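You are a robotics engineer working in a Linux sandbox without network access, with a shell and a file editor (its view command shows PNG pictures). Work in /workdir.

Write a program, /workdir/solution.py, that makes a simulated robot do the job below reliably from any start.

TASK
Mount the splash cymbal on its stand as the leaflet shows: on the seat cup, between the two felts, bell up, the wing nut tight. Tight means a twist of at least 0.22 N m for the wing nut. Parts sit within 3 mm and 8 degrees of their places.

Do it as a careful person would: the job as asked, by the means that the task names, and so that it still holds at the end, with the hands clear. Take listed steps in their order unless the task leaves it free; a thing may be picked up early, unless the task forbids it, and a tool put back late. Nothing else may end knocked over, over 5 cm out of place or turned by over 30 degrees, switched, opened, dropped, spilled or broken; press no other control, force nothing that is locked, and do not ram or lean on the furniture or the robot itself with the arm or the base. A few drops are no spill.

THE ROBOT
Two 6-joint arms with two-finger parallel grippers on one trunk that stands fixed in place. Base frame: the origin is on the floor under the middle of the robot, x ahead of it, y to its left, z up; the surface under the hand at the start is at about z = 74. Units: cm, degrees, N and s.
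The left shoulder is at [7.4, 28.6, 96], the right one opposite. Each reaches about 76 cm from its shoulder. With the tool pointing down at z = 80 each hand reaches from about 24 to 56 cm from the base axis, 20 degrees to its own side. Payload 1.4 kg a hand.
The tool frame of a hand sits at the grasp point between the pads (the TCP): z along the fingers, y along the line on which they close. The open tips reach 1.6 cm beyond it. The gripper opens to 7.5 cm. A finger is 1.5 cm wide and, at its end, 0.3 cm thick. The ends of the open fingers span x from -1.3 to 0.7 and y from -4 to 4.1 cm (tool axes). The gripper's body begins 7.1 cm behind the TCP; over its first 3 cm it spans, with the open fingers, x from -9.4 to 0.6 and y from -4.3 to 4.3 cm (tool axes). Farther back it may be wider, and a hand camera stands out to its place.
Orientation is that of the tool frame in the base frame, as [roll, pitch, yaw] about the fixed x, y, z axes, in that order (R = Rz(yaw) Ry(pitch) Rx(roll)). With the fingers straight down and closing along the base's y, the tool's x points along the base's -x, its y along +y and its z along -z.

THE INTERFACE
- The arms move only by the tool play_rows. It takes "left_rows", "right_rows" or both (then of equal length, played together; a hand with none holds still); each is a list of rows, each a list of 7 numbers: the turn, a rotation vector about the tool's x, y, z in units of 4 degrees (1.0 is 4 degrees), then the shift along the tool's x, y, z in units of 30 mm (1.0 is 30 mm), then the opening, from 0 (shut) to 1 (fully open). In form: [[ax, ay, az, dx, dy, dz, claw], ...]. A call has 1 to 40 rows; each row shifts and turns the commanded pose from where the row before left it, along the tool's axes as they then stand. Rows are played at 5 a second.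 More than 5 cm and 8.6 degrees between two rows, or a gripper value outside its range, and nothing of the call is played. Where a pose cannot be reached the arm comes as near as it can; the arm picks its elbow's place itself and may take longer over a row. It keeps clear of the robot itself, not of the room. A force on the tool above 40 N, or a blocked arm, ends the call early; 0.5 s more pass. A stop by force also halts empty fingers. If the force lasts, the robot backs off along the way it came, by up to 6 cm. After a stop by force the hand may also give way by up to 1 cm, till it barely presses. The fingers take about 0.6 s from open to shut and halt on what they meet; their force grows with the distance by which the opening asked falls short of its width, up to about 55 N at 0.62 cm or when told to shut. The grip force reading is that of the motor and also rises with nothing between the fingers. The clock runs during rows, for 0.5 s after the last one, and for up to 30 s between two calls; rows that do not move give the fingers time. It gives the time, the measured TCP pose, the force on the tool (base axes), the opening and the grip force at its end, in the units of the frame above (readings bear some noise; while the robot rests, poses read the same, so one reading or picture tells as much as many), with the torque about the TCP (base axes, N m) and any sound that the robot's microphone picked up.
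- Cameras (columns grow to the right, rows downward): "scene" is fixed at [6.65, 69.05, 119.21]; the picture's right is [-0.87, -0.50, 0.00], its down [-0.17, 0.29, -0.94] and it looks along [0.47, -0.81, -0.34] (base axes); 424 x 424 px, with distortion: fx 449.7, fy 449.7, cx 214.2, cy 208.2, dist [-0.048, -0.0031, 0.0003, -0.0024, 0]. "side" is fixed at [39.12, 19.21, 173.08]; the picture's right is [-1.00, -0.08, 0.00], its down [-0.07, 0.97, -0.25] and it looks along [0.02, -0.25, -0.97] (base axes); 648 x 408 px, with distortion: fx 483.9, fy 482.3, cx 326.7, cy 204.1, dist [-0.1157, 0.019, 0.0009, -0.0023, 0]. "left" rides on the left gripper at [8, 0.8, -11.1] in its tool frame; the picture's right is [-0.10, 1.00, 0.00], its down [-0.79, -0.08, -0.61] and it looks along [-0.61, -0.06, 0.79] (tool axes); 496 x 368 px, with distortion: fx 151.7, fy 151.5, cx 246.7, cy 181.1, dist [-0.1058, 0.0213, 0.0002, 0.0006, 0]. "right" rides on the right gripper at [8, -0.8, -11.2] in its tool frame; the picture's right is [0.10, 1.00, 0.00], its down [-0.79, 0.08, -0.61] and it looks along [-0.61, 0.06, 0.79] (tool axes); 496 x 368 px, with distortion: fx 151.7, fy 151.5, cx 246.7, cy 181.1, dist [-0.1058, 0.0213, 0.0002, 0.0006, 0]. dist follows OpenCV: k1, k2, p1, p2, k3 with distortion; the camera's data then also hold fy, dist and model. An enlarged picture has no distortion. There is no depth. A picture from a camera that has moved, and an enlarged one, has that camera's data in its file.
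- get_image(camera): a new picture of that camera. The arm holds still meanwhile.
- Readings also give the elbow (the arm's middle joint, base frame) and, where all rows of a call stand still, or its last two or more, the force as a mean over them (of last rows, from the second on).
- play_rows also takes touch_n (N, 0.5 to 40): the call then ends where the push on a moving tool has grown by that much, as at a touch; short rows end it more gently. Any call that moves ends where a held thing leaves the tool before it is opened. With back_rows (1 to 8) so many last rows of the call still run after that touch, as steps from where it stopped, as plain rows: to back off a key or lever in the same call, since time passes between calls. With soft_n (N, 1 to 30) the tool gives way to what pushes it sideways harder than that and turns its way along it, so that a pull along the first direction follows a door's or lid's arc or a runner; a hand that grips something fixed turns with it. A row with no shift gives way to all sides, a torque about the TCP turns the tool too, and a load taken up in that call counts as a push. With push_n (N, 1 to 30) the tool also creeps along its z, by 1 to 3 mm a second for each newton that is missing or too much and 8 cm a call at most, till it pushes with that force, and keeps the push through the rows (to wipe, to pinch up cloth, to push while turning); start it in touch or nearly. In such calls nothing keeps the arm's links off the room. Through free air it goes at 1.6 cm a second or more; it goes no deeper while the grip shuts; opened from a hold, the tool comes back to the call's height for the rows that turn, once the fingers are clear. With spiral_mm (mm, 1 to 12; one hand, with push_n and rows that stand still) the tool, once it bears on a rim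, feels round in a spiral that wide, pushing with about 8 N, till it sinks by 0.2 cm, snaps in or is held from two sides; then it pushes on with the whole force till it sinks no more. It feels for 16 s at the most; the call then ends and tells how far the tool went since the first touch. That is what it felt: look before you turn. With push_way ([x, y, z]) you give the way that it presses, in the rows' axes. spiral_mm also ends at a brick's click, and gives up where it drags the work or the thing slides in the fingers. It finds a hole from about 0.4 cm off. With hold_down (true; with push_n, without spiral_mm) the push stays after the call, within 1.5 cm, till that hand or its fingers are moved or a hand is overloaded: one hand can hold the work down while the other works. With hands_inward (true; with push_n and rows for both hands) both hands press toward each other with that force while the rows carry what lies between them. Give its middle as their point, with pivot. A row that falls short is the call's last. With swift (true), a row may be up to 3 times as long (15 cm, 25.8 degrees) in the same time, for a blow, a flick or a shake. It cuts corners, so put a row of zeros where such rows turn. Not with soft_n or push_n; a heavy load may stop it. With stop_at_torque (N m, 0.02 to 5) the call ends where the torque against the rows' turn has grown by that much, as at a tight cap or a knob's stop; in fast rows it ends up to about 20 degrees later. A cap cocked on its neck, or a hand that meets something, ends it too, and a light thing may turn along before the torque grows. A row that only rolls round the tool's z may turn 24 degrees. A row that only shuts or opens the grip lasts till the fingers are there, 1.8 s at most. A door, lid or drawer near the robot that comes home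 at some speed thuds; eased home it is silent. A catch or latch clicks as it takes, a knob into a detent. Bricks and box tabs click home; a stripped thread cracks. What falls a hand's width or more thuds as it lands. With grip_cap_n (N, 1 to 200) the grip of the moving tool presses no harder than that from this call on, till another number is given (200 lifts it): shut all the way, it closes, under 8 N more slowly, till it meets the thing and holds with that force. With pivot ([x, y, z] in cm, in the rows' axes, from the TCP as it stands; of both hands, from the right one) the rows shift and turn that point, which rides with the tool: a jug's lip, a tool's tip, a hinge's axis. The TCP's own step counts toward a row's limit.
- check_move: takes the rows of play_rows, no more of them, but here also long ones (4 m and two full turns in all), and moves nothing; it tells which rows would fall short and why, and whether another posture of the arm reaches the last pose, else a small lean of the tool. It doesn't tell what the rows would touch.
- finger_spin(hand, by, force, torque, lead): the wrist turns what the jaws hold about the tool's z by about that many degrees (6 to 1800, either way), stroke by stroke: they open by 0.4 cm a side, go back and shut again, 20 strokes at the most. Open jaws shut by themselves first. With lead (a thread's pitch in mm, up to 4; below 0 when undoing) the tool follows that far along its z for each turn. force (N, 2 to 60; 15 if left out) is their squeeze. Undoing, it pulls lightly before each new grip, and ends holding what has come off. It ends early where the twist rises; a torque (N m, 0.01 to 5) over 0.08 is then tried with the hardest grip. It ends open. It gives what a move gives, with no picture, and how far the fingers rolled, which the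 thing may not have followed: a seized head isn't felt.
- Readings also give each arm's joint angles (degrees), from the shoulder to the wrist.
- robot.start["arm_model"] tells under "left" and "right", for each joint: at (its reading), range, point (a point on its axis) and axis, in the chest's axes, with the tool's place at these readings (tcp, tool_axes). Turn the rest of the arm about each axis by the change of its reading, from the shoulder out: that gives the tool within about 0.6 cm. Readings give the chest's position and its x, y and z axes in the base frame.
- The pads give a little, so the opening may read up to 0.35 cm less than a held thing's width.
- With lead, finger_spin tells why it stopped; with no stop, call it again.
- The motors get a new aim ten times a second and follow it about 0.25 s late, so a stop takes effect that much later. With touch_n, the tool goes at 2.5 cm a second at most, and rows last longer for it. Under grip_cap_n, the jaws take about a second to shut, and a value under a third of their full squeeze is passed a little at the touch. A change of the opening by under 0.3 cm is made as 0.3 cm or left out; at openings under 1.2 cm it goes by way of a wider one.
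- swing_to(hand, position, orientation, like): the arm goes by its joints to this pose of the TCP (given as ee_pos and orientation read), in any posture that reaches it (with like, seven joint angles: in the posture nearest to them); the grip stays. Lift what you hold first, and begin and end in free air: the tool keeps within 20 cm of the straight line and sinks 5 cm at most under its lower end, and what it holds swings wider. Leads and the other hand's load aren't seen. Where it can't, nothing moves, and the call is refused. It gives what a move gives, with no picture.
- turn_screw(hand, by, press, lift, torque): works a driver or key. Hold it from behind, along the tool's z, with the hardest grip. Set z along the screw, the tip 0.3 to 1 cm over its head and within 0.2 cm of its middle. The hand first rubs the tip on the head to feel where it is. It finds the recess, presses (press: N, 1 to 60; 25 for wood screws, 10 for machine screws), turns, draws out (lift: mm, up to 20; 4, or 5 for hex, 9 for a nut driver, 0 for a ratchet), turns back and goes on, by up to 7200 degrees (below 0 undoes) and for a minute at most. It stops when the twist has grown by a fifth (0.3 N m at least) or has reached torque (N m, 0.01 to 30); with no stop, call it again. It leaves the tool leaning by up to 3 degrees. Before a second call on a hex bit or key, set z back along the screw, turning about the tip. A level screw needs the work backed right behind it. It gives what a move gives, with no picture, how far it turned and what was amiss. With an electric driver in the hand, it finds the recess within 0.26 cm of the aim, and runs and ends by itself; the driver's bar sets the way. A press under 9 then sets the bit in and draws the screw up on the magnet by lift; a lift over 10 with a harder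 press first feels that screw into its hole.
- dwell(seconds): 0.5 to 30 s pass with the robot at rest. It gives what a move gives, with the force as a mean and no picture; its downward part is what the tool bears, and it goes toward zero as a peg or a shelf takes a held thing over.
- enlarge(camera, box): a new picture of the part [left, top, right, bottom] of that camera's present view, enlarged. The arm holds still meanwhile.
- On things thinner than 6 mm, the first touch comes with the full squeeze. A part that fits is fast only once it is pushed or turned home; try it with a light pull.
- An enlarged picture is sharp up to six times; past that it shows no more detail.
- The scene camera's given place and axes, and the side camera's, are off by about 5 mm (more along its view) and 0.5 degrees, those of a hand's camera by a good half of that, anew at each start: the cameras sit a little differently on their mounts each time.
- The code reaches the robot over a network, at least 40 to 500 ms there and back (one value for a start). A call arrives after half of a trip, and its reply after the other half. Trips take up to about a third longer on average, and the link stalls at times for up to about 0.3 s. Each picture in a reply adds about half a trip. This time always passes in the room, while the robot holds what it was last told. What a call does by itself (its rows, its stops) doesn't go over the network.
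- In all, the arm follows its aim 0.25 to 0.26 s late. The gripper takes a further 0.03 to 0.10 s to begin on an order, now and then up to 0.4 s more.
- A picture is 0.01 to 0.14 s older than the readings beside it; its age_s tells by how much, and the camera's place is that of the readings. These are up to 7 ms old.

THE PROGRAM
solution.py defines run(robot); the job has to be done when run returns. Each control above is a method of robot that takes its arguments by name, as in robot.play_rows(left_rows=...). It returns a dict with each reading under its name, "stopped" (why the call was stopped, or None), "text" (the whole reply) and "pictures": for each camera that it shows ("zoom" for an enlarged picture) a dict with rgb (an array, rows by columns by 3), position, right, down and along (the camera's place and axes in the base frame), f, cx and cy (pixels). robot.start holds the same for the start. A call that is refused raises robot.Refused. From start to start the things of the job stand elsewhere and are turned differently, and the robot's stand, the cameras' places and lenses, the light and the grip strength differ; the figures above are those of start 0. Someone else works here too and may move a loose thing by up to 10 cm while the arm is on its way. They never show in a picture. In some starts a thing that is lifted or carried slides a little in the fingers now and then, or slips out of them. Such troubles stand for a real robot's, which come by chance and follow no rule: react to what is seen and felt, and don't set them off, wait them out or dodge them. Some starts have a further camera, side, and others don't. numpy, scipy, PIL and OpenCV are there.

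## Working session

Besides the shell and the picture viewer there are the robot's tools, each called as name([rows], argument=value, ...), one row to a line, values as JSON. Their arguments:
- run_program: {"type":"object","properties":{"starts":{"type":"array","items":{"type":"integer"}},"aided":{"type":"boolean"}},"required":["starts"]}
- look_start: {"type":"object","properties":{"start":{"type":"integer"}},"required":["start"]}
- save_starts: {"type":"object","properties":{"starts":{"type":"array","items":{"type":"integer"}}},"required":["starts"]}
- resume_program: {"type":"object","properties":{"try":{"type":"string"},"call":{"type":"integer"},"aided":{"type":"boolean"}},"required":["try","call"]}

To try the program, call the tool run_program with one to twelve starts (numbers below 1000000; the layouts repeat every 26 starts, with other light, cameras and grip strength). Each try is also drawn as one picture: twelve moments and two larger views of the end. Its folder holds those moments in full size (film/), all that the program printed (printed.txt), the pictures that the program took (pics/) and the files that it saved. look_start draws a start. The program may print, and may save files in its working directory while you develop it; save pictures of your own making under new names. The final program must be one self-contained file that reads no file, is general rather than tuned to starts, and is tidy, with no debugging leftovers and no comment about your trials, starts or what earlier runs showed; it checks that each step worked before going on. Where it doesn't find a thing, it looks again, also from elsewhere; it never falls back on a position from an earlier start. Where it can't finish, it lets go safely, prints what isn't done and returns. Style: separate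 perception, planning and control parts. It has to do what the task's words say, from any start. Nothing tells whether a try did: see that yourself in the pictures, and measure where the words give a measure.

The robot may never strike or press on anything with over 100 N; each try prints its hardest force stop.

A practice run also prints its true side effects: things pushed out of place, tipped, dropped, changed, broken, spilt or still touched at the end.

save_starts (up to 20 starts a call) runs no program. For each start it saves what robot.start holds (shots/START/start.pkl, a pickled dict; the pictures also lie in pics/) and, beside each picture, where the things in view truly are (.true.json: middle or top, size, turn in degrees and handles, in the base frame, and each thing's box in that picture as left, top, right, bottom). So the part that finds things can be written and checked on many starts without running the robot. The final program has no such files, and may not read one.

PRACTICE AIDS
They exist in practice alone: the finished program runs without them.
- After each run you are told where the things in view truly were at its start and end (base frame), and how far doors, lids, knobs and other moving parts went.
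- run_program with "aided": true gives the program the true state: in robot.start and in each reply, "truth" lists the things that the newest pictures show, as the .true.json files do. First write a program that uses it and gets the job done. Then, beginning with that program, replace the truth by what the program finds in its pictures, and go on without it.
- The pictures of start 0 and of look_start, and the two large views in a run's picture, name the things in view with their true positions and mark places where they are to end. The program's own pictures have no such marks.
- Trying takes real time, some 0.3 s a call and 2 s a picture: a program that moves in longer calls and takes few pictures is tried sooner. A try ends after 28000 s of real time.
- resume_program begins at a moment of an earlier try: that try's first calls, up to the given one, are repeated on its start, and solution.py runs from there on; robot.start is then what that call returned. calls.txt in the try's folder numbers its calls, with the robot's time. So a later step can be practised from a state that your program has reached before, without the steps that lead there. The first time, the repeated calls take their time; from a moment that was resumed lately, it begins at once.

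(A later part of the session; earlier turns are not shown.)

```bash
cd /workdir && cat src/b_shapes.py src/c_fitting.py
```

```text
# ======================================================================================
# Shapes
# ======================================================================================
# A contour is a list of pieces (points, tangents, outward directions, look). The look names
# the colour step across the outline; "edge" stands for any step.

class Lathe:
    """A solid of revolution; its profile runs (radius, height) with the solid on its left."""

    def __init__(self, profile, looks, creases=()):
        self.profile, self.looks, self.creases = np.array(profile, float), looks, creases
        step = np.diff(self.profile, axis=0)
        self.normals = unit(np.c_[step[:, 1], -step[:, 0]])
        rings = [ring for a, b in zip(self.profile, self.profile[1:])
                 for ring in np.linspace(a, b, int(length(b - a) / 1.5) + 1, endpoint=False)]
        self.points = np.vstack([circle(r, h, int(5 * r) + 4) for r, h in rings])

    def contour(self, eye, spacing):
        return [*self.rims(eye, spacing), *self.flanks(eye, spacing)]

    def rims(self, eye, spacing):
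        for i, (r, h) in enumerate(self.profile[1:-1], 1):
            (a, b), (c, d) = self.normals[i - 1:i + 1]
            if self.looks[i] is None or a * d - b * c <= 0:
                continue
            radial = circle(1, 0, int(np.clip(2 * np.pi * r / spacing, 12, 160)))
            x, tangent = r * radial + h * UP, np.cross(UP, radial)
            below, above = a * radial + b * UP, c * radial + d * UP
            sees_below, sees_above = ((n * (eye - x)).sum(1) > 0 for n in (below, above))
            rim, crease = sees_below != sees_above, sees_below & sees_above & (i in self.creases)
            yield x[rim], tangent[rim], (below + above)[rim], self.looks[i]
            yield x[crease], tangent[crease], (below - above)[crease], "edge"

    def flanks(self, eye, spacing):
        for (r0, h0), (r1, h1), (a, b), look in zip(self.profile, self.profile[1:], self.normals, self.looks):
            if a < 0.3 or look is None:
                continue
            cos = (r0 - b / a * (eye[2] - h0)) / max(length(eye[:2]), 1e-6)
            for side in (1, -1) if abs(cos) < 1 else ():
                radial = yawed(bearing(eye) + side * np.degrees(np.arccos(cos)))[:, 0]
                yield straight(r0 * radial + h0 * UP, r1 * radial + h1 * UP, a * radial + b * UP, look, spacing)

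    def hides(self, eye, x):
        d = x - eye
        far = 1 - 0.12 / length(d)
        rise = np.where(abs(d[:, 2]) < 1e-9, 1e-9, d[:, 2])
        hit = np.zeros(len(x), bool)
        for (r0, h0), (r1, h1) in zip(self.profile, self.profile[1:]):
            if h0 == h1:
                t = (h0 - eye[2]) / rise
                r = length(eye[:2] + t[:, None] * d[:, :2])
                hit |= (t > 0) & (t < far) & (r > min(r0, r1)) & (r < max(r0, r1))
                continue
            slope = (r1 - r0) / (h1 - h0)
            r_eye = r0 + slope * (eye[2] - h0)
            a = (d[:, :2] ** 2).sum(1) - (slope * rise) ** 2
            b = d[:, :2] @ eye[:2] - r_eye * slope * rise
            disc = b * b - a * (eye[:2] @ eye[:2] - r_eye ** 2)
            cuts = disc > 1e-3 * a * a / (d * d).sum(1)
            for sign in (1, -1):
                t = (-b + sign * np.sqrt(np.maximum(disc, 0))) / (a + 1e-12)
                z = eye[2] + t * rise
                hit |= cuts & (t > 0) & (t < far) & (z > min(h0, h1)) & (z < max(h0, h1))
        return hit


class Hull:
    """A convex body."""

    def __init__(self, points):
        self.points = np.array(points, float)
        planes = np.unique(ConvexHull(self.points).equations.round(6), axis=0)
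        self.normals, self.offsets = planes[:, :3], -planes[:, 3]

    def hides(self, eye, x):
        rate = (x - eye) @ self.normals.T
        t = (self.offsets - 0.01 - self.normals @ eye) / np.where(abs(rate) < 1e-9, 1e-9, rate)
        return np.where(rate < 0, t, 0).max(1) < np.where(rate >= 0, t, 1).min(1)

    def distance(self, x):
        return (x @ self.normals.T - self.offsets).max(-1)


class Plate(Hull):
    """A convex outline in the x-z plane, drawn out along y."""

    def __init__(self, outline, half):
        super().__init__([(x, y, z) for y in (-half, half) for x, z in outline])
        on_face = abs(self.points @ self.normals.T - self.offsets) < 1e-4
        self.edges = [(self.points[a], self.points[b], np.flatnonzero(on_face[a] & on_face[b]))
                      for a in range(len(on_face)) for b in range(a) if (on_face[a] & on_face[b]).sum() == 2]

    def contour(self, eye, spacing):
        facing = self.normals @ eye > self.offsets
        return [straight(a, b, self.normals[f] + self.normals[g] * (1 if facing[f] != facing[g] else -1),
                         "edge", spacing) for a, b, (f, g) in self.edges if facing[f] or facing[g]]


class Wire:
    """A bare outline; side tells on which side of it, as it is seen, the body lies."""

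    def __init__(self, points, side, look, spacing=0.0):
        self.points, self.side, self.look, self.spacing = np.array(points, float), side, look, spacing

    def contour(self, eye, spacing):
        return [straight(a, b, self.side * unit(np.cross(b - a, eye - a)), self.look, max(spacing, self.spacing))
                for a, b in zip(self.points, self.points[1:])]

    def hides(self, eye, x):
        return np.zeros(len(x), bool)


def straight(a, b, outward, look, spacing):
    count = int(length(b - a) / spacing)
    s = (np.arange(count)[:, None] + 0.5) / max(count, 1)
    return a + s * (b - a), 0 * s + unit(b - a), 0 * s + outward, look


def block(xs, ys, zs):
    return list(product(xs, ys, zs))


class Thing:
    """Solids at a pose; a soft thing is scaled along its own axes."""

    def __init__(self, solids, pose=Pose()):
        self.solids, self.pose, self.scale = solids, pose, np.ones(3)

    def local(self, x):
        return self.pose.into(x) / self.scale

    def points(self):
        return self.pose.out(np.vstack([solid.points for solid in self.solids]))

    def hides(self, eye, x):
        eye, x = self.local(eye), self.local(x)
        return np.any([solid.hides(eye, x) for solid in self.solids], axis=0)


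class Grip(NamedTuple):
    """A way of holding a part."""
    hold: float  # height of the point on the part's axis at which it is aimed
    opening: float
    squeeze: float
    widths: tuple  # least and most opening when it holds
    pad: tuple = (0, 0, 1)  # the point aimed at, in the tool frame
    depth: float = 0.0  # how far below the rod's top it brings the hole; none if it does not serve for mounting
    dip: float = 0.0  # tilt with which the part goes on the rod, to spare the wrist


class Kind(NamedTuple):
    """What a part looks like and how it is handled; heights count from its lower face."""
    name: str
    solids: list
    look: str
    radius: float
    height: float
    tint: tuple = (0.1, 0.12)  # how much redder than green, and greener than blue it is
    rests: tuple = ((0, 0),)  # tilt and roll of each way in which it can lie
    steady: float = 0.0  # the tilt from which it safely falls upright
    grip: Grip = None  # for taking it where it stands
    by_faces: Grip = None  # for taking it where it has fallen over
    hole: float = 0.0  # height at which the rod enters
    leans: tuple = (32, 39, 25, 45, 18, 50)  # the first is the best
    roll: float = 0.0  # of the left hand


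class Part(Thing):
    def __init__(self, kind, seat=None):
        super().__init__(kind.solids)
        self.kind, self.seat, self.grip = kind, seat, kind.grip
        self.known = self.handled = self.mounted = False
        self.origin = None  # where it was last found lying

    @property
    def middle(self):
        return self.pose.out(UP * self.kind.height / 2)

    @property
    def hole(self):
        return self.pose.out(UP * self.kind.hole)

    @property
    def hold(self):
        return self.pose.out(UP * self.grip.hold)

    def outward(self, x):
        """The direction from the part's axis to a point."""
        return self.pose.R @ unit(self.pose.into(x) * [1, 1, 0])

    def gripped(self, hand):
        """The pose that the part takes when the fingers shut on it."""
        pose, closing, axis = self.pose, hand.R[:, 1], self.pose.R[:, 2]
        flat = turn_between(axis, closing * np.sign(closing @ axis))
        if self.kind is CYMBAL:
            slope = turn(flat @ np.cross(self.outward(hand.p), axis) * np.radians(CYMBAL_SLOPE))
            pose = pose.turned(slope @ flat, pose.p + CYMBAL.radius * self.outward(hand.p))
        elif self.grip is self.kind.by_faces:
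            pose = pose.turned(flat, self.hold)
        elif self.grip in (CUP.grip, FELT.grip):
            across = unit(np.cross(closing, axis))
            pose = pose.turned(np.c_[across, closing, np.cross(across, closing)] @ pose.R.T, self.hold)
        return pose.shifted(closing * (closing @ (hand.p - pose.out(UP * self.grip.hold))))


BOARD_Z, BOARD_THICKNESS, BOARD_HALF = 74.9, 0.9, np.array([10.64, 27.62])
COLLAR_TOP, ROD_TOP, PEG_HEIGHT = 12.2, 16.9, 4.8
CYMBAL_SLOPE, BELL_WIDTH = 8.0, 5.8
LEAFLET_GAP = 16.0  # the leaflet leans back from this far behind the board's middle
HUB_RADIUS = 0.945
WING = [(0.9, 0.3), (2, 0.78), (2.27, 1.93), (1.62, 2.37), (0.8, 1.38)]
FOOT_TOP = [(1, 1.8, 5.94), (2.7, 1.6, 1.145)]  # radii, heights
CYMBAL_TOP = [(2, 2.7, 7.6), (1.33, 0.72, 0.15)]

BOARD = [Wire([(*(BOARD_HALF * s), 0) for s in ((1, -1), (1, 1), (-1, 1), (-1, -1), (1, -1))], 1, "grey", 0.3)]
PEG = [Lathe([(0, 0), (1.5, 0), (1.5, 6), (0.45, 6), (0.45, 6.8), (0, 6.8)], [None] * 6)]
STAND = Kind(
    "stand",
    [Lathe([(0, 0.1), (5.97, 0.15), (5.94, 1.145), (1.8, 1.6), (1, 2.7), (0.795, 2.7), (0.795, 11.32),
            (1.137, 11.32), (1.137, COLLAR_TOP), (0.4, COLLAR_TOP), (0.4, 16.8), (0.3, ROD_TOP), (0, ROD_TOP)],
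           [None, "dark", "dark", None, None] + ["edge"] * 7, creases=(8,))],
    "dark", radius=6.0, height=1.6)
CUP = Kind(
    "seat cup",
    [Lathe([(0.45, 0), (1.888, 0.02), (1.888, 0.89), (0.595, 0.89), (0.595, 3.585), (0.45, 3.585), (0.45, 0)],
           ["dark"] * 5 + [None])],
    "dark", radius=1.9, height=3.585, rests=((0, 0), (90, 0), (115.6, 0)), steady=45,
    grip=Grip(2.5, 4.4, 30, (0.8, 1.5), depth=4.5), by_faces=Grip(0.45, 2.6, 30, (0.5, 1.2), (0, 0, 2.5)))
FELT = Kind(
    "felt",
    [Lathe([(0.72, 0), (1.785, 0), (1.785, 1.19), (0.72, 1.19), (0.72, 0)], ["red"] * 3 + ["edge"], creases=(2, 3))],
    "red", radius=1.785, height=1.19, tint=(0.6, 0.08), rests=((0, 0), (90, 0)), steady=45,
    grip=Grip(0.9, 6.0, 4, (2.3, 3.7), depth=1.6), by_faces=Grip(0.6, 2.8, 4, (0.5, 1.4), (0, 0, 2)))
CYMBAL = Kind(
    "cymbal",
    [Lathe([(0.68, 1.2), (1.95, 1.2), (2.65, 0.62), (7.57, 0), (7.6, 0.15), (2.7, 0.72), (2, 1.33), (0.68, 1.33),
            (0.68, 1.2)], [None] * 3 + ["brass"] * 2 + [None, None, "edge"])],
    "brass", radius=7.6, height=1.33, tint=(0.33, 0.68), rests=((0, 0), (180, 0)), hole=1.2, leans=(85,), roll=-90,
    grip=Grip(1.24, 4.4, 200, (0.06, 0.6), (6.28, 0, 0), depth=2.6, dip=5),
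    by_faces=Grip(1.24, 4.4, 200, (0.06, 1.4), (0, 0, 7.6), depth=2.0, dip=15))
CYMBAL_HOLE = [Lathe([(1.5, 1.33), (0.68, 1.33), (0.68, 1.2), (1.5, 1.2)], ["brass"] * 4)]
OVERTURNED = Pose(0.15 * UP, np.diag([1, -1, -1]))  # leaves the cymbal's rim where it is
NUT = Kind(
    "wing nut",
    [Lathe([(0.43, 0), (HUB_RADIUS, 0), (HUB_RADIUS, 1.37), (0.43, 1.37), (0.43, 0)], ["edge"] * 4, creases=(2, 3)),
     Plate(WING, 0.2), Plate([(-x, z) for x, z in WING], 0.2)],
    "edge", radius=2.27, height=2.37, rests=((0, 0), (90, 18), (90, -18), (125, 0)), steady=30,
    grip=Grip(1.55, 6.5, 25, (4.15, 4.8), depth=0.3), by_faces=Grip(0.68, 2.8, 25, (1.0, 2.1), (0, 0, 1.65)))
ANYHOW = Grip(0.65, 6.2, 10, (0.3, 5), (0, 0, 1.6))  # for taking a small part out of an awkward place
STACK = [(CUP, COLLAR_TOP), (FELT, 13.09), (CYMBAL, 13.09), (FELT, 14.45), (NUT, 15.9)]  # heights on the stand

FINGER_OUTLINE = np.array([(-3.48, 0, -2.2), (-0.6, 0, 1.53), (0.54, 0, 1.55), (0.6, 0.27, 1.6), (0.6, 0.76, -1.15),
                           (0.6, 1.36, -2.6)])
FINGER_SECTIONS = [(1.65, -0.65, 0.33), (-6, -8.6, 2.4), (-7.1, -9.6, 2.4)]  # z, back, thickness
HAND_BODY = [Hull(block((-9.4, 0.7), (-5, 5), (-10.5, -7.1))), Hull(block((-7.6, -1.2), (-3.2, 3.2), (-24, -10)))]
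HAND_CAMERA = Hull(block((0, 9.3), (-3, 3), (-15, -10.2)) + block([10.8], (-3, 3), (-15, -12)))
LINK_RADIUS = 4.5
HAND_BALLS = [(-4.4, 0, -10), (7.5, 0, -13), (-2, 0, -3)]  # the hand as balls of that radius
TRUNK = Hull(block((-15, 15.8), (-45, 45), (0, 100)))  # with the shoulders


def finger_wires(width):
    return [Wire((FINGER_OUTLINE + [0, width / 2, 0]) * [1, side, 1], -side, "dark") for side in (1, -1)]


def hand_solids(width):
    fingers = [[point for z, back, thickness in FINGER_SECTIONS
                for point in block((back, 0.68), side * (width / 2 + np.array([-0.03, thickness])), [z])]
               for side in (1, -1)]
    return HAND_BODY + [Hull(finger) for finger in fingers]

# ======================================================================================
# Perception: fitting outlines to pictures
# ======================================================================================

RANDOM = np.random.default_rng(0)
LOOKS = {  # how the log colour steps on the way out of a body
    "grey": np.array([0.5, 0.5, -1]),
    "brass": np.array([-0.5, -0.5, 1]),
    "dark": np.ones(3) / 3,
    "red": np.array([-1.0, 1, 0]),
}


def log_colour(rgb):
    return np.log(rgb + np.float32(14))


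def camera_pose(picture):
    axes = np.array([picture["right"], picture["down"], picture["along"]], float).T
    return Pose(picture["position"], turn(turn_of(axes)))


class View:
    """A picture from a camera that is mounted on a thing."""

    def __init__(self, picture, carrier, mount):
        self.rgb = np.asarray(picture["rgb"], np.float32)
        self.carrier, self.mount = carrier, mount
        self.f = np.array([picture["f"], picture.get("fy", picture["f"])])
        self.centre = np.array([picture["cx"], picture["cy"]])
        self.dist = np.array(picture.get("dist", np.zeros(5)), float)
        self.size = np.array(self.rgb.shape[1::-1])

    @property
    def pose(self):
        return self.carrier.pose @ self.mount

    def project(self, x):
        q = self.pose.into(x)
        u, v = (q[..., i] / np.maximum(q[..., 2], 1e-3) for i in (0, 1))
        k1, k2, p1, p2, k3 = self.dist
        r2 = np.minimum(u * u + v * v, 25)
        gain = 1 + r2 * (k1 + r2 * (k2 + r2 * k3))
        bent = [u * gain + 2 * p1 * u * v + p2 * (r2 + 2 * u * u), v * gain + p1 * (r2 + 2 * v * v) + 2 * p2 * u * v]
        return np.stack(bent, -1) * self.f + self.centre

    def shows(self, x, cover):
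        """Which of the points are in the picture and not behind one of the covering things."""
        uv = self.project(x)
        seen = ((uv > 2) & (uv < self.size - 3)).all(-1)
        for thing in cover:
            seen[seen] = ~thing.hides(self.pose.p, x[seen])
        return seen

    def sample(self, uv):
        uv = uv.astype(np.float32)
        return cv2.remap(self.rgb, uv[..., 0], uv[..., 1], cv2.INTER_LINEAR, borderMode=cv2.BORDER_REPLICATE)


class Trace:
    """The visible contour of one thing in one view, with the picture's edges across it."""

    def __init__(self, view, thing, cover=()):
        self.view, self.thing = view, thing
        eye = view.pose.p
        spacing = 3.5 * max(length(thing.pose.p - eye), 8) / view.f[0]
        pieces = [piece for solid in thing.solids for piece in solid.contour(thing.local(eye), spacing)]
        x, tangent, outward = (np.vstack([piece[i] for piece in pieces]) for i in range(3))
        x, tangent, outward = thing.pose.out(x * thing.scale), tangent @ thing.pose.R.T, outward @ thing.pose.R.T
        keep = view.shows(x + 0.02 * unit(outward), [thing, *cover])
        self.x, self.uv = x[keep], view.project(x[keep])
        self.looks = np.concatenate([np.full(len(piece[0]), piece[3]) for piece in pieces])[keep]
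        slope = np.stack([(view.project(self.x + 1e-3 * e) - self.uv) / 1e-3 for e in np.eye(3)], -1)
        self.along = unit(np.einsum("nij,nj->ni", slope, tangent[keep]))
        self.across = self.along[:, ::-1] * [1, -1]
        self.across[np.einsum("ni,nij,nj->n", self.across, slope, outward[keep]) < 0] *= -1
        self.slope = np.einsum("ni,nij->nj", self.across, slope)
        self.good = np.zeros(len(self.x), bool)

    def jacobian(self, body):
        """Pixels across the contour for each shift and turn of a body."""
        sign = (body is self.thing) - (body is self.view.carrier)
        return sign * np.c_[self.slope, np.cross(self.x - body.pose.p, self.slope)]

    def colours(self, offsets):
        """Colours at offsets across the contour, smoothed along it."""
        uv = self.uv[:, None] + offsets[..., None] * self.across[:, None]
        span = np.clip(self.view.f[0] / 220, 1.2, 3.6)
        return np.mean([self.view.sample(uv + k * self.along[:, None]) for k in np.linspace(-span, span, 5)], axis=0)

    def tint(self):
        """How much redder than green, and greener than blue, the thing is just inside its contour."""
        return -np.diff(np.median(log_colour(self.colours(np.array([-3.0])))[:, 0], axis=0))

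    def response(self, reach):
        """Edge strength at the offsets -reach..reach, in half pixels."""
        c = log_colour(self.colours(np.arange(-2 * reach - 3, 2 * reach + 4) / 2))
        step = (c[:, 6:] + c[:, 5:-1] + c[:, 4:-2] - c[:, 2:-4] - c[:, 1:-5] - c[:, :-6]) / 3
        strength = np.sqrt((step ** 2).mean(2))
        for look, weights in LOOKS.items():
            strength[self.looks == look] = np.maximum(step[self.looks == look] @ weights, 0)
        return strength

    def edges(self, reach):
        """The offset of the likeliest edge at each point, and how far it can be trusted."""
        strength = self.response(reach + 2)
        offsets = np.arange(strength.shape[1]) / 2 - reach - 2
        strength *= (strength >= maximum_filter1d(strength, 5, axis=1)) & (abs(offsets) <= reach)
        best = (np.sqrt(strength) * np.exp(-(offsets / reach) ** 2)).argmax(1)
        offset, peak = offsets[best], strength[np.arange(len(best)), best]
        for _ in range(2):
            light = self.colours(offset[:, None] + np.linspace(-2, 2, 9)) ** 2.2
            jump = light[:, -1] - light[:, 0]
            share = np.einsum("nsc,nc->n", light - light[:, :1], jump) / ((jump ** 2).sum(1) + 1e-6)
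            offset = offset + np.clip(2 - (share - 0.5) / 2, -0.6, 0.6)
        return offset, np.clip((peak - 0.02) / 0.12, 0, 1)


def search(body, sigma, traces, count=600):
    """Move a body to where its contours lie best on edges, within about 2.5 sigma; gives a score."""
    traces = [trace for trace in traces if len(trace.x)]
    if not traces:
        return 0.0
    J = np.vstack([trace.jacobian(body) for trace in traces]) * sigma
    reach = int(np.clip(2.5 * np.percentile(length(J), 90), 4, 70))
    strength = np.vstack([trace.response(reach) for trace in traces])
    strength = strength / (strength + 0.15)
    strength = np.pad(strength - 0.7 * gaussian_filter1d(strength, 16, axis=1), ((0, 0), (1, 1)))
    pool, scale = np.zeros((1, 6)), 1.1
    for width in np.geomspace(max(reach / 7, 1), 0.7, 7):
        soft = gaussian_filter1d(maximum_filter1d(strength, int(2 * width) * 2 + 1, axis=1), width, axis=1)
        soft[:, [0, -1]] = 0
        first = len(pool) == 1
        scatter = np.linalg.inv(np.eye(6) / scale ** 2 + (0 if first else J.T @ J / len(J) / (2 * width) ** 2))
        parents = pool[RANDOM.integers(len(pool), size=3 * count if first else count)]
        pool = np.vstack([pool, parents + RANDOM.normal(size=parents.shape) @ np.linalg.cholesky(scatter).T])
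        columns = np.clip(np.rint(2 * (pool @ J.T + reach)).astype(int) + 1, 0, soft.shape[1] - 1)
        score = soft[np.arange(len(J)), columns].mean(1) - 0.003 * (pool ** 2).sum(1)
        pool, scale = pool[np.argsort(-score)[:30]], scale * 0.7
    body.pose = body.pose.moved(pool[0] * sigma)
    return score.max()


def refine(priors, make_traces, reaches=(5, 3, 2)):
    """Robust least squares over the poses of several bodies, given as {body: (pose, sigma)}."""
    stiffness = np.concatenate([sigma for _, sigma in priors.values()]) ** -2.0
    for reach in reaches:
        traces = [trace for trace in make_traces() if len(trace.x)]
        if not traces:
            return [], np.diag(1 / stiffness)
        J = np.vstack([np.hstack([trace.jacobian(body) for body in priors]) for trace in traces])
        offset, trust = (np.concatenate(column) for column in zip(*[trace.edges(reach) for trace in traces]))
        strain = np.concatenate([body.pose.minus(pose) for body, (pose, _) in priors.items()])
        step = np.zeros(len(strain))
        for width in np.geomspace(reach, max(reach / 3, 0.8), 6):
            weight = trust / (1 + ((offset - J @ step) / width) ** 2) ** 2
            information = J.T @ (weight[:, None] * J) + np.diag(stiffness)
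            step = np.linalg.solve(information, J.T @ (weight * offset) - stiffness * strain)
        for body, change in zip(priors, step.reshape(-1, 6)):
            body.pose = body.pose.moved(change)
    good = (abs(offset - J @ step) < 1.2) & (trust > 0.25)
    for trace, share in zip(traces, np.split(good, np.cumsum([len(trace.x) for trace in traces]))):
        trace.good = share
    return traces, np.linalg.inv(information)


def agreement(traces, thing=None):
    """The share of an outline that lies on edges; a short outline counts for less."""
    good = [trace.good for trace in traces if thing in (None, trace.thing)]
    return sum(g.sum() for g in good) / max(sum(len(g) for g in good), 40)
```

```bash
cd /workdir && cat src/d_scene.py
```

```text
# ======================================================================================
# Perception: the scene
# ======================================================================================

GLIMPSED, SEEN, SURE = 0.35, 0.5, 0.65  # levels of agreement between an outline and the picture


def wide_view(arm):
    return View(arm.robot.get_image(camera=arm.side)["pictures"][arm.side], arm.hand, arm.mount)


def enlarged_view(arm, wide, middle, half_width):
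    half = wide.size * np.clip(half_width / wide.size[0], 1 / 12, 1 / 2)
    middle = np.clip(middle, half, wide.size - half)
    box = [float(v) for v in (*(middle - half), *(middle + half))]
    return View(arm.robot.enlarge(camera=arm.side, box=box)["pictures"]["zoom"], arm.hand, arm.mount)


def close_view(arm, wide, point, radius):
    """An enlarged picture of a ball round a point."""
    rim = wide.project(point + circle(radius, 0, 4) @ wide.pose.R.T)
    middle = wide.project(point)
    return enlarged_view(arm, wide, middle, (abs(rim - middle).max(0) * wide.size[0] / wide.size).max())


def calibrate_camera(arm, wide):
    """Find where the hand's camera truly sits, from the outline of the open fingers."""
    view = enlarged_view(arm, wide, wide.project(arm.pose.out([-1, 0, 0])), wide.size[0] / 8)
    camera, fingers = Thing([], arm.mount), Thing(finger_wires(arm.OPENING))
    view.carrier, view.mount = camera, Pose()
    sigma = spread(0.25, 0.3)
    search(camera, sigma, [Trace(view, fingers)])
    traces, _ = refine({camera: (arm.mount, sigma)}, lambda: [Trace(view, fingers)], (6, 3, 2))
    if agreement(traces) >= SEEN:
        arm.mount = wide.mount = camera.pose
        arm.calibrated = True


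def plan_view(view, xs, ys, z, cover):
    """A picture laid out on a level plane: the cells' places, their colours, which are seen."""
    cells = np.stack(np.meshgrid(xs, ys, [z], indexing="ij"), -1)[:, :, 0]
    return cells, view.sample(view.project(cells)), view.shows(cells, cover)


def blobs(image, size):
    """High where an image has a round bright patch, low along lines."""
    a, b, c = (-gaussian_filter(image, size, order) * size ** 2 for order in ((2, 0), (1, 1), (0, 2)))
    return (a + c) / 2 - np.hypot((a - c) / 2, b)


def board_in(view):
    """Roughly where a view puts the grey board."""
    cells, colours, seen = plan_view(view, np.arange(15, 80), np.arange(-60, 61), BOARD_Z, [view.carrier])
    grey = -log_colour(colours) @ LOOKS["grey"]
    grey = np.clip(grey - np.median(grey[seen]) - 0.15, -0.15, 0.15) * seen
    offsets = np.stack(np.mgrid[-32:33, -32:33], -1)
    fits = []
    for yaw in range(-90, 90, 4):
        beyond = (abs(offsets @ yawed(yaw)[:2, :2]) - BOARD_HALF).max(-1)
        template = (beyond < 4) * np.where(beyond < 0, 1.0, -1.0)
        score = cv2.filter2D(grey, -1, template, borderType=cv2.BORDER_CONSTANT)
        fits.append((score.max(), yaw, score.argmax()))
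    _, yaw, cell = max(fits)
    return Pose(cells.reshape(-1, 3)[cell], yawed(yaw))


def turned_round(kind, tilt, roll):
    """Axes with a tilt and a roll, at azimuths all round."""
    R = Rotation.from_euler("XZ", [tilt, roll], degrees=True).as_matrix()
    count = 9 if kind is NUT and tilt % 180 == 0 else int(17.5 * np.sin(np.radians(tilt))) + 1
    return [yawed(yaw) @ R for yaw in np.linspace(0, 360 if tilt % 180 else 180, count, endpoint=False)]


def resting_axes(kind):
    return [turned_round(kind, tilt, roll) for tilt, roll in kind.rests]


def leaning_axes(kind):
    tilts, rolls = range(20, 100 if kind is FELT else 180, 20), range(0, 180, 30 if kind is NUT else 180)
    return [[R for tilt, roll in product(tilts, rolls) for R in turned_round(kind, tilt, roll)]]


def along_sight(eye, x, z):
    """Where the lines of sight through some points meet a level."""
    return eye + (x - eye) * (z - eye[2]) / (x[..., 2:] - eye[2])


class Scene:
    """What is known of the things; the board is the reference for every other pose."""

    def __init__(self, arms):
        self.arms = arms
        self.board, self.stand = Thing(BOARD), Part(STAND)
        self.parts = [Part(kind, seat) for kind, seat in STACK]
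        self.cymbal, self.peg = self.parts[2], Thing(PEG)

    def bodies(self):
        return [part for part in (self.stand, *self.parts) if part.known]

    def obstacles(self, apart):
        """Points on all things but one."""
        return np.vstack([thing.points() for thing in (self.peg, *self.bodies()) if thing is not apart])

    def cover(self, thing):
        return [other for other in self.bodies() + [arm.hand for arm in self.arms] if other is not thing]

    def other(self, arm):
        return self.arms[arm is self.arms[0]]

    def landmarks(self):
        return [self.board, self.stand] if self.stand.known else [self.board]

    def on_rod(self, height):
        return self.stand.pose.p + height * UP

    def beyond_board(self, x):
        return (abs(self.board.pose.into(x)[..., :2]) - BOARD_HALF).max(-1)

    def ground(self, x):
        """The height of what lies below some points: table, board, the stand's foot or the mounted cymbal."""
        level = BOARD_Z - BOARD_THICKNESS * (self.beyond_board(x) > 0.4)
        for part, (radii, heights), there in ((self.stand, FOOT_TOP, self.stand.known),
                                              (self.cymbal, CYMBAL_TOP, self.cymbal.mounted)):
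            r, z = length((x - part.pose.p)[..., :2]), part.pose.p[2]
            level = np.where(there & (r < radii[-1]) & (x[..., 2] > z), z + np.interp(r, radii, heights), level)
        return level

    def under_cymbal(self, part):
        offset = part.middle - self.cymbal.pose.p
        return self.cymbal.mounted and offset[2] < 0 and length(offset[:2]) < CYMBAL.radius + 5

    def traces(self, views, things):
        return [Trace(view, thing, self.cover(thing)) for view in views for thing in things]

    def find_board(self, views):
        """Place the board, and both hands against it, from a wide view of each hand."""
        priors = {arm.hand: (arm.pose, arm.bias.sigma()) for arm in self.arms}
        apparent = [board_in(view) for view in views]
        self.board.pose = apparent[0]
        for view, pose in zip(views, apparent):
            view.carrier.pose = self.board.pose @ pose.inv() @ view.carrier.pose
            for sigma in spread(1.5, 2.0), spread(0.7, 1.0), spread(0.3, 0.4):
                search(view.carrier, sigma, self.traces([view], [self.board]))
        priors[self.board] = (self.board.pose, spread([8, 8, 0], [0, 0, 20]))
        traces, _ = refine(priors, lambda: self.traces(views, [self.board]), (5, 5, 3, 3, 2))
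        found = all(agreement([t for t in traces if t.view is view]) >= SEEN for view in views)
        for arm in self.arms:
            seen, arm.hand.pose = arm.pose, priors[arm.hand][0]
            if found:
                arm.observe(seen, np.diag(spread(0.1, 0.15) ** 2))
        return found

    def look(self, arm):
        """A wide picture, with the hand's pose corrected by the board and the stand."""
        wide = wide_view(arm)
        guess, stand, doubt = arm.pose, self.stand.pose, np.hypot(arm.bias.sigma(), spread(0.1, 0.15))
        for sigma in doubt, 2.5 * doubt:
            search(arm.hand, sigma, self.traces([wide], self.landmarks()))
            priors = {arm.hand: (guess, 2 * sigma), self.stand: (stand, spread([0.08, 0.08, 0], 0))}
            traces, covariance = refine(priors, lambda: self.traces([wide], self.landmarks()))
            seen, arm.hand.pose = arm.pose, guess
            if agreement(traces, self.board) >= SEEN:
                break
            self.stand.pose = stand
        else:
            return wide
        arm.observe(seen, covariance[:6, :6])
        in_sight = sum(len(trace.x) for trace in traces if trace.thing is self.stand) > 40
        if in_sight and agreement(traces, self.stand) < SEEN / 2:
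            self.stand.known = False
        self.restack()
        return wide

    def restack(self):
        for part in self.parts:
            if part.mounted:
                part.pose = Pose(self.on_rod(part.pose.p[2] - BOARD_Z), part.pose.R)

    def locate(self, part, views, sigma):
        """Refine a part's pose; gives the share of its outline that the pictures bear out."""
        guess = part.pose
        search(part, sigma, self.traces(views, [part]))
        search(part, sigma / 3, self.traces(views, [part]), 200)
        traces, _ = refine({part: (guess, 2 * sigma)}, lambda: self.traces(views, [part]))
        return agreement(traces)

    def best_of(self, part, views, groups, sigma):
        """Put a part at the best of some guesses, the first group being the likeliest; gives its agreement."""
        fine = []
        for poses in groups:
            rough = []
            for part.pose in poses:
                rough.append((search(part, sigma, self.traces(views, [part]), 100 + 600 // len(poses)), part.pose))
            handicap = 0.05 if fine else 0
            for _, part.pose in sorted(rough, key=lambda fit: -fit[0])[:min(2 + len(poses) // 25, 8)]:
                fine.append((self.locate(part, views, sigma / 2) - handicap, part.pose))
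        score, part.pose = max(fine, key=lambda fit: fit[0])
        return score

    def spots(self, part, view, floor):
        """Places over a floor where something of the part's colour and size stands out, each with a score."""
        kind, eye, cell = part.kind, view.pose.p, part.kind.radius / 7
        x, y, _ = self.board.pose.p
        xs, ys = np.arange(max(x - 26, 19), x + LEAFLET_GAP, cell), np.arange(y - 44, y + 44, cell)
        cells, colours, seen = plan_view(view, xs, ys, floor + (5.5 if kind is CYMBAL else 1.7), self.cover(part))
        behind, tones = along_sight(eye, cells, floor), log_colour(colours)
        seen &= view.shows(behind, [other for other in self.parts if other.known and not other.mounted])
        seen &= self.ground(cells) > floor - 1
        beyond = self.beyond_board(behind)
        on_board = beyond < 0
        if not seen.any():
            return []
        if kind.look in LOOKS:
            board, table = (np.median(tones[seen & region if (seen & region).any() else seen], axis=0)
                            for region in (on_board, ~on_board))
            cue = (np.where(on_board[..., None], board, table) - tones) @ LOOKS[kind.look]
        else:
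            cue = 2 * length(tones - gaussian_filter(tones, (2, 2, 0)))
            seen &= (beyond < -0.3) | (beyond > 1.5)
        score = blobs(np.maximum(cue, 0) * binary_erosion(seen, iterations=3), 4.5) * np.where(on_board, 1, 0.7)
        peaks = (score == maximum_filter(score, 13)) & (score > 0.025)
        return list(zip(score[peaks], cells[peaks]))

    def likely_spots(self, part, view):
        floors = [BOARD_Z] + [self.cymbal.pose.p[2]] * int(self.cymbal.mounted)
        ranked = sorted((spot for floor in floors for spot in self.spots(part, view, floor)), key=lambda spot: -spot[0])
        spots = [spot for _, spot in ranked[:4]]
        if part.origin is not None and view.shows(part.origin[None], self.cover(part))[0]:
            spots.insert(1, along_sight(view.pose.p, part.origin, part.origin[2] + 0.7))
        return spots

    def lying_at(self, part, R, eye, spot, raised=0.0):
        """The pose with given axes in which a part is seen at a spot and touches the ground."""
        if part.kind is STAND:
            return Pose(along_sight(eye, spot, BOARD_Z + 0.8) - 0.8 * UP)
        places = along_sight(eye, spot, spot[2] + np.arange(2.5, -6, -0.07)[:, None]) - R[:, 2] * min(
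            part.kind.height / 2, 1.0)
        points = places[:, None] + Thing(part.solids, Pose(R=R)).points()
        return Pose(places[((points[..., 2] - self.ground(points)).min(1) < raised + 0.04).argmax()], R)

    def orient(self, cymbal, view):
        """Turn the cymbal's pose over if its hole then fits better; tells whether the hole was seen."""
        poses = cymbal.pose, cymbal.pose @ OVERTURNED
        holes = [Thing(CYMBAL_HOLE, pose) for pose in poses]
        fits = [search(hole, spread(0.15, 0), [Trace(view, hole, self.cover(cymbal))], 100) for hole in holes]
        cymbal.pose = poses[np.argmax(fits)]
        return max(fits) > 0.27

    def credit(self, part, view):
        """How far a fit is believed: less where other things hide much of it, not at all if its colour is wrong."""
        trace = Trace(view, part, self.cover(part))
        if not len(trace.x) or length(trace.tint() - part.kind.tint) > 0.38:
            return 0.0
        return min(len(trace.x) / len(Trace(view, part).x) / 0.7, 1)

    def find(self, part, arm, wide):
        """Look for a part in a wide view and check the likely spots in enlarged ones.

        The poses in which it rests on level ground are tried first, then those in which it may lean on something.
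        """
        kind, eye = part.kind, wide.pose.p
        slack = 0.2 + 0.15 * kind.radius
        part.known, part.mounted, best = False, False, (0, part.pose)
        spots, views = self.likely_spots(part, wide), {}
        rounds = [(resting_axes(kind), 0, spread([slack, slack, 0.03], [1, 1, 7]), SEEN)]
        if kind is CYMBAL:
            rounds.insert(0, ([[np.eye(3)]], PEG_HEIGHT, *rounds[0][2:]))
        if kind is not STAND and self.stand.known:
            rounds.append((leaning_axes(kind), 0, spread(slack, 8), SURE))
        for (groups, raised, sigma, enough), (i, spot) in product(rounds, enumerate(spots)):
            if i not in views:
                views[i] = close_view(arm, wide, spot, 1.5 * kind.radius + 1.5)
            poses = [[self.lying_at(part, R, eye, spot, raised) for R in group] for group in groups]
            lead = self.best_of(part, [views[i]], poses, sigma) * self.credit(part, views[i]) - enough
            if lead > best[0] and (kind is not CYMBAL or raised or self.orient(part, views[i])):
                best = lead, part.pose
            if best[0] > 0.15:
                break
        part.known, part.pose = best[0] > 0, best[1]
        if part.known:
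            self.note(part)
        return part.known

    def note(self, part):
        """Draw what follows from where a part was found."""
        part.origin = part.middle
        if part.kind is CYMBAL and not part.handled and part.pose.p[2] > BOARD_Z + PEG_HEIGHT - 1:
            self.peg.pose = Pose([*part.pose.p[:2], BOARD_Z])
        if part.kind is STAND:
            part.pose = Pose([*part.pose.p[:2], BOARD_Z])
            self.restack()

    def find_on_rod(self, part, arms):
        """Look for a part that was let go on the rod, and note whether it lies on its seat."""
        R = yawed(bearing(part.pose.R[:, 0]))
        if part.kind is NUT:
            place = self.on_rod(np.clip(part.pose.p[2] - BOARD_Z, part.seat, ROD_TOP))
            groups = [[Pose(place, yawed(yaw) @ R) for yaw in yaws] for yaws in ([0], range(20, 180, 20))]
        else:
            heights = np.arange(part.seat, ROD_TOP - part.kind.hole, 0.4)
            groups = [[Pose(self.on_rod(height), R) for height in some] for some in (heights[:1], heights[1:])]
        part.pose, part.mounted = groups[0][0], False
        part.known = self.gauge(part, arms, groups) >= SEEN
        miss = part.pose.p - self.on_rod(ROD_TOP if part.kind is NUT else part.seat)
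        leeway = 2 if part.kind is NUT else 1  # a nut on its thread must never be lifted
        part.mounted = part.known and max(length(miss[:2]) / 0.6, miss[2] / 0.3, part.pose.tilt() / 8) < leeway

    def confirm(self, part, arm, wide):
        """Check from close by that a part is still where it was, and refine its pose."""
        view = close_view(arm, wide, part.middle, part.kind.radius + 2)
        level = part.pose.tilt() < 4 and abs(part.pose.p[2] - BOARD_Z) < 0.3
        sigma = spread([0.3, 0.3, 0.03], [1, 1, 5]) if level else spread(0.3, [2, 2, 5])
        part.known = self.locate(part, [view], sigma) >= SEEN
        return part.known

    def gauge(self, part, arms, groups=None):
        """Measure a part against the rod with the cameras of some hands; gives its agreement."""
        wides = [self.look(arm) for arm in arms]
        top = self.on_rod(ROD_TOP - 1)
        balls = [(part.middle, 9), (top, 2.5)] if part.kind is CYMBAL else [((part.middle + top) / 2, 3.4)]
        closes = [close_view(arm, wide, *ball) for arm, wide in zip(arms, wides) for ball in balls]
        priors = {arm.hand: (arm.pose, spread(0.15, 0.25)) for arm in arms}
        priors[self.stand] = (self.stand.pose, spread([0.05, 0.05, 0], 0))
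        groups = groups or [[part.pose]]
        for arm in arms:
            own = [view for view in closes if view.carrier is arm.hand]
            search(arm.hand, spread(0.06, 0.05), self.traces(own, [self.stand]))
        fits = []
        for sigma in spread(0.12, 2), spread(0.35, 6), spread(0.6, 12):
            fits.append((self.best_of(part, closes, groups, sigma) - 0.05 * len(fits), part.pose))
            if fits[-1][0] >= SEEN:
                break
        _, part.pose = max(fits, key=lambda fit: fit[0])
        priors[part] = (part.pose, spread(0.2, 3))
        traces, covariance = refine(
            priors, lambda: self.traces(wides, self.landmarks()) + self.traces(closes, [self.stand, part]))
        if agreement(traces, part) < GLIMPSED:
            part.pose = groups[0][0]
        gap = self.stand.pose.p - part.pose.p
        for i, arm in enumerate(arms):
            arm.observe(arm.pose, covariance[6 * i:6 * i + 6, 6 * i:6 * i + 6])
        self.stand.pose = Pose([*(part.pose.p + gap)[:2], BOARD_Z])
        self.restack()
        return agreement(traces, part)
```

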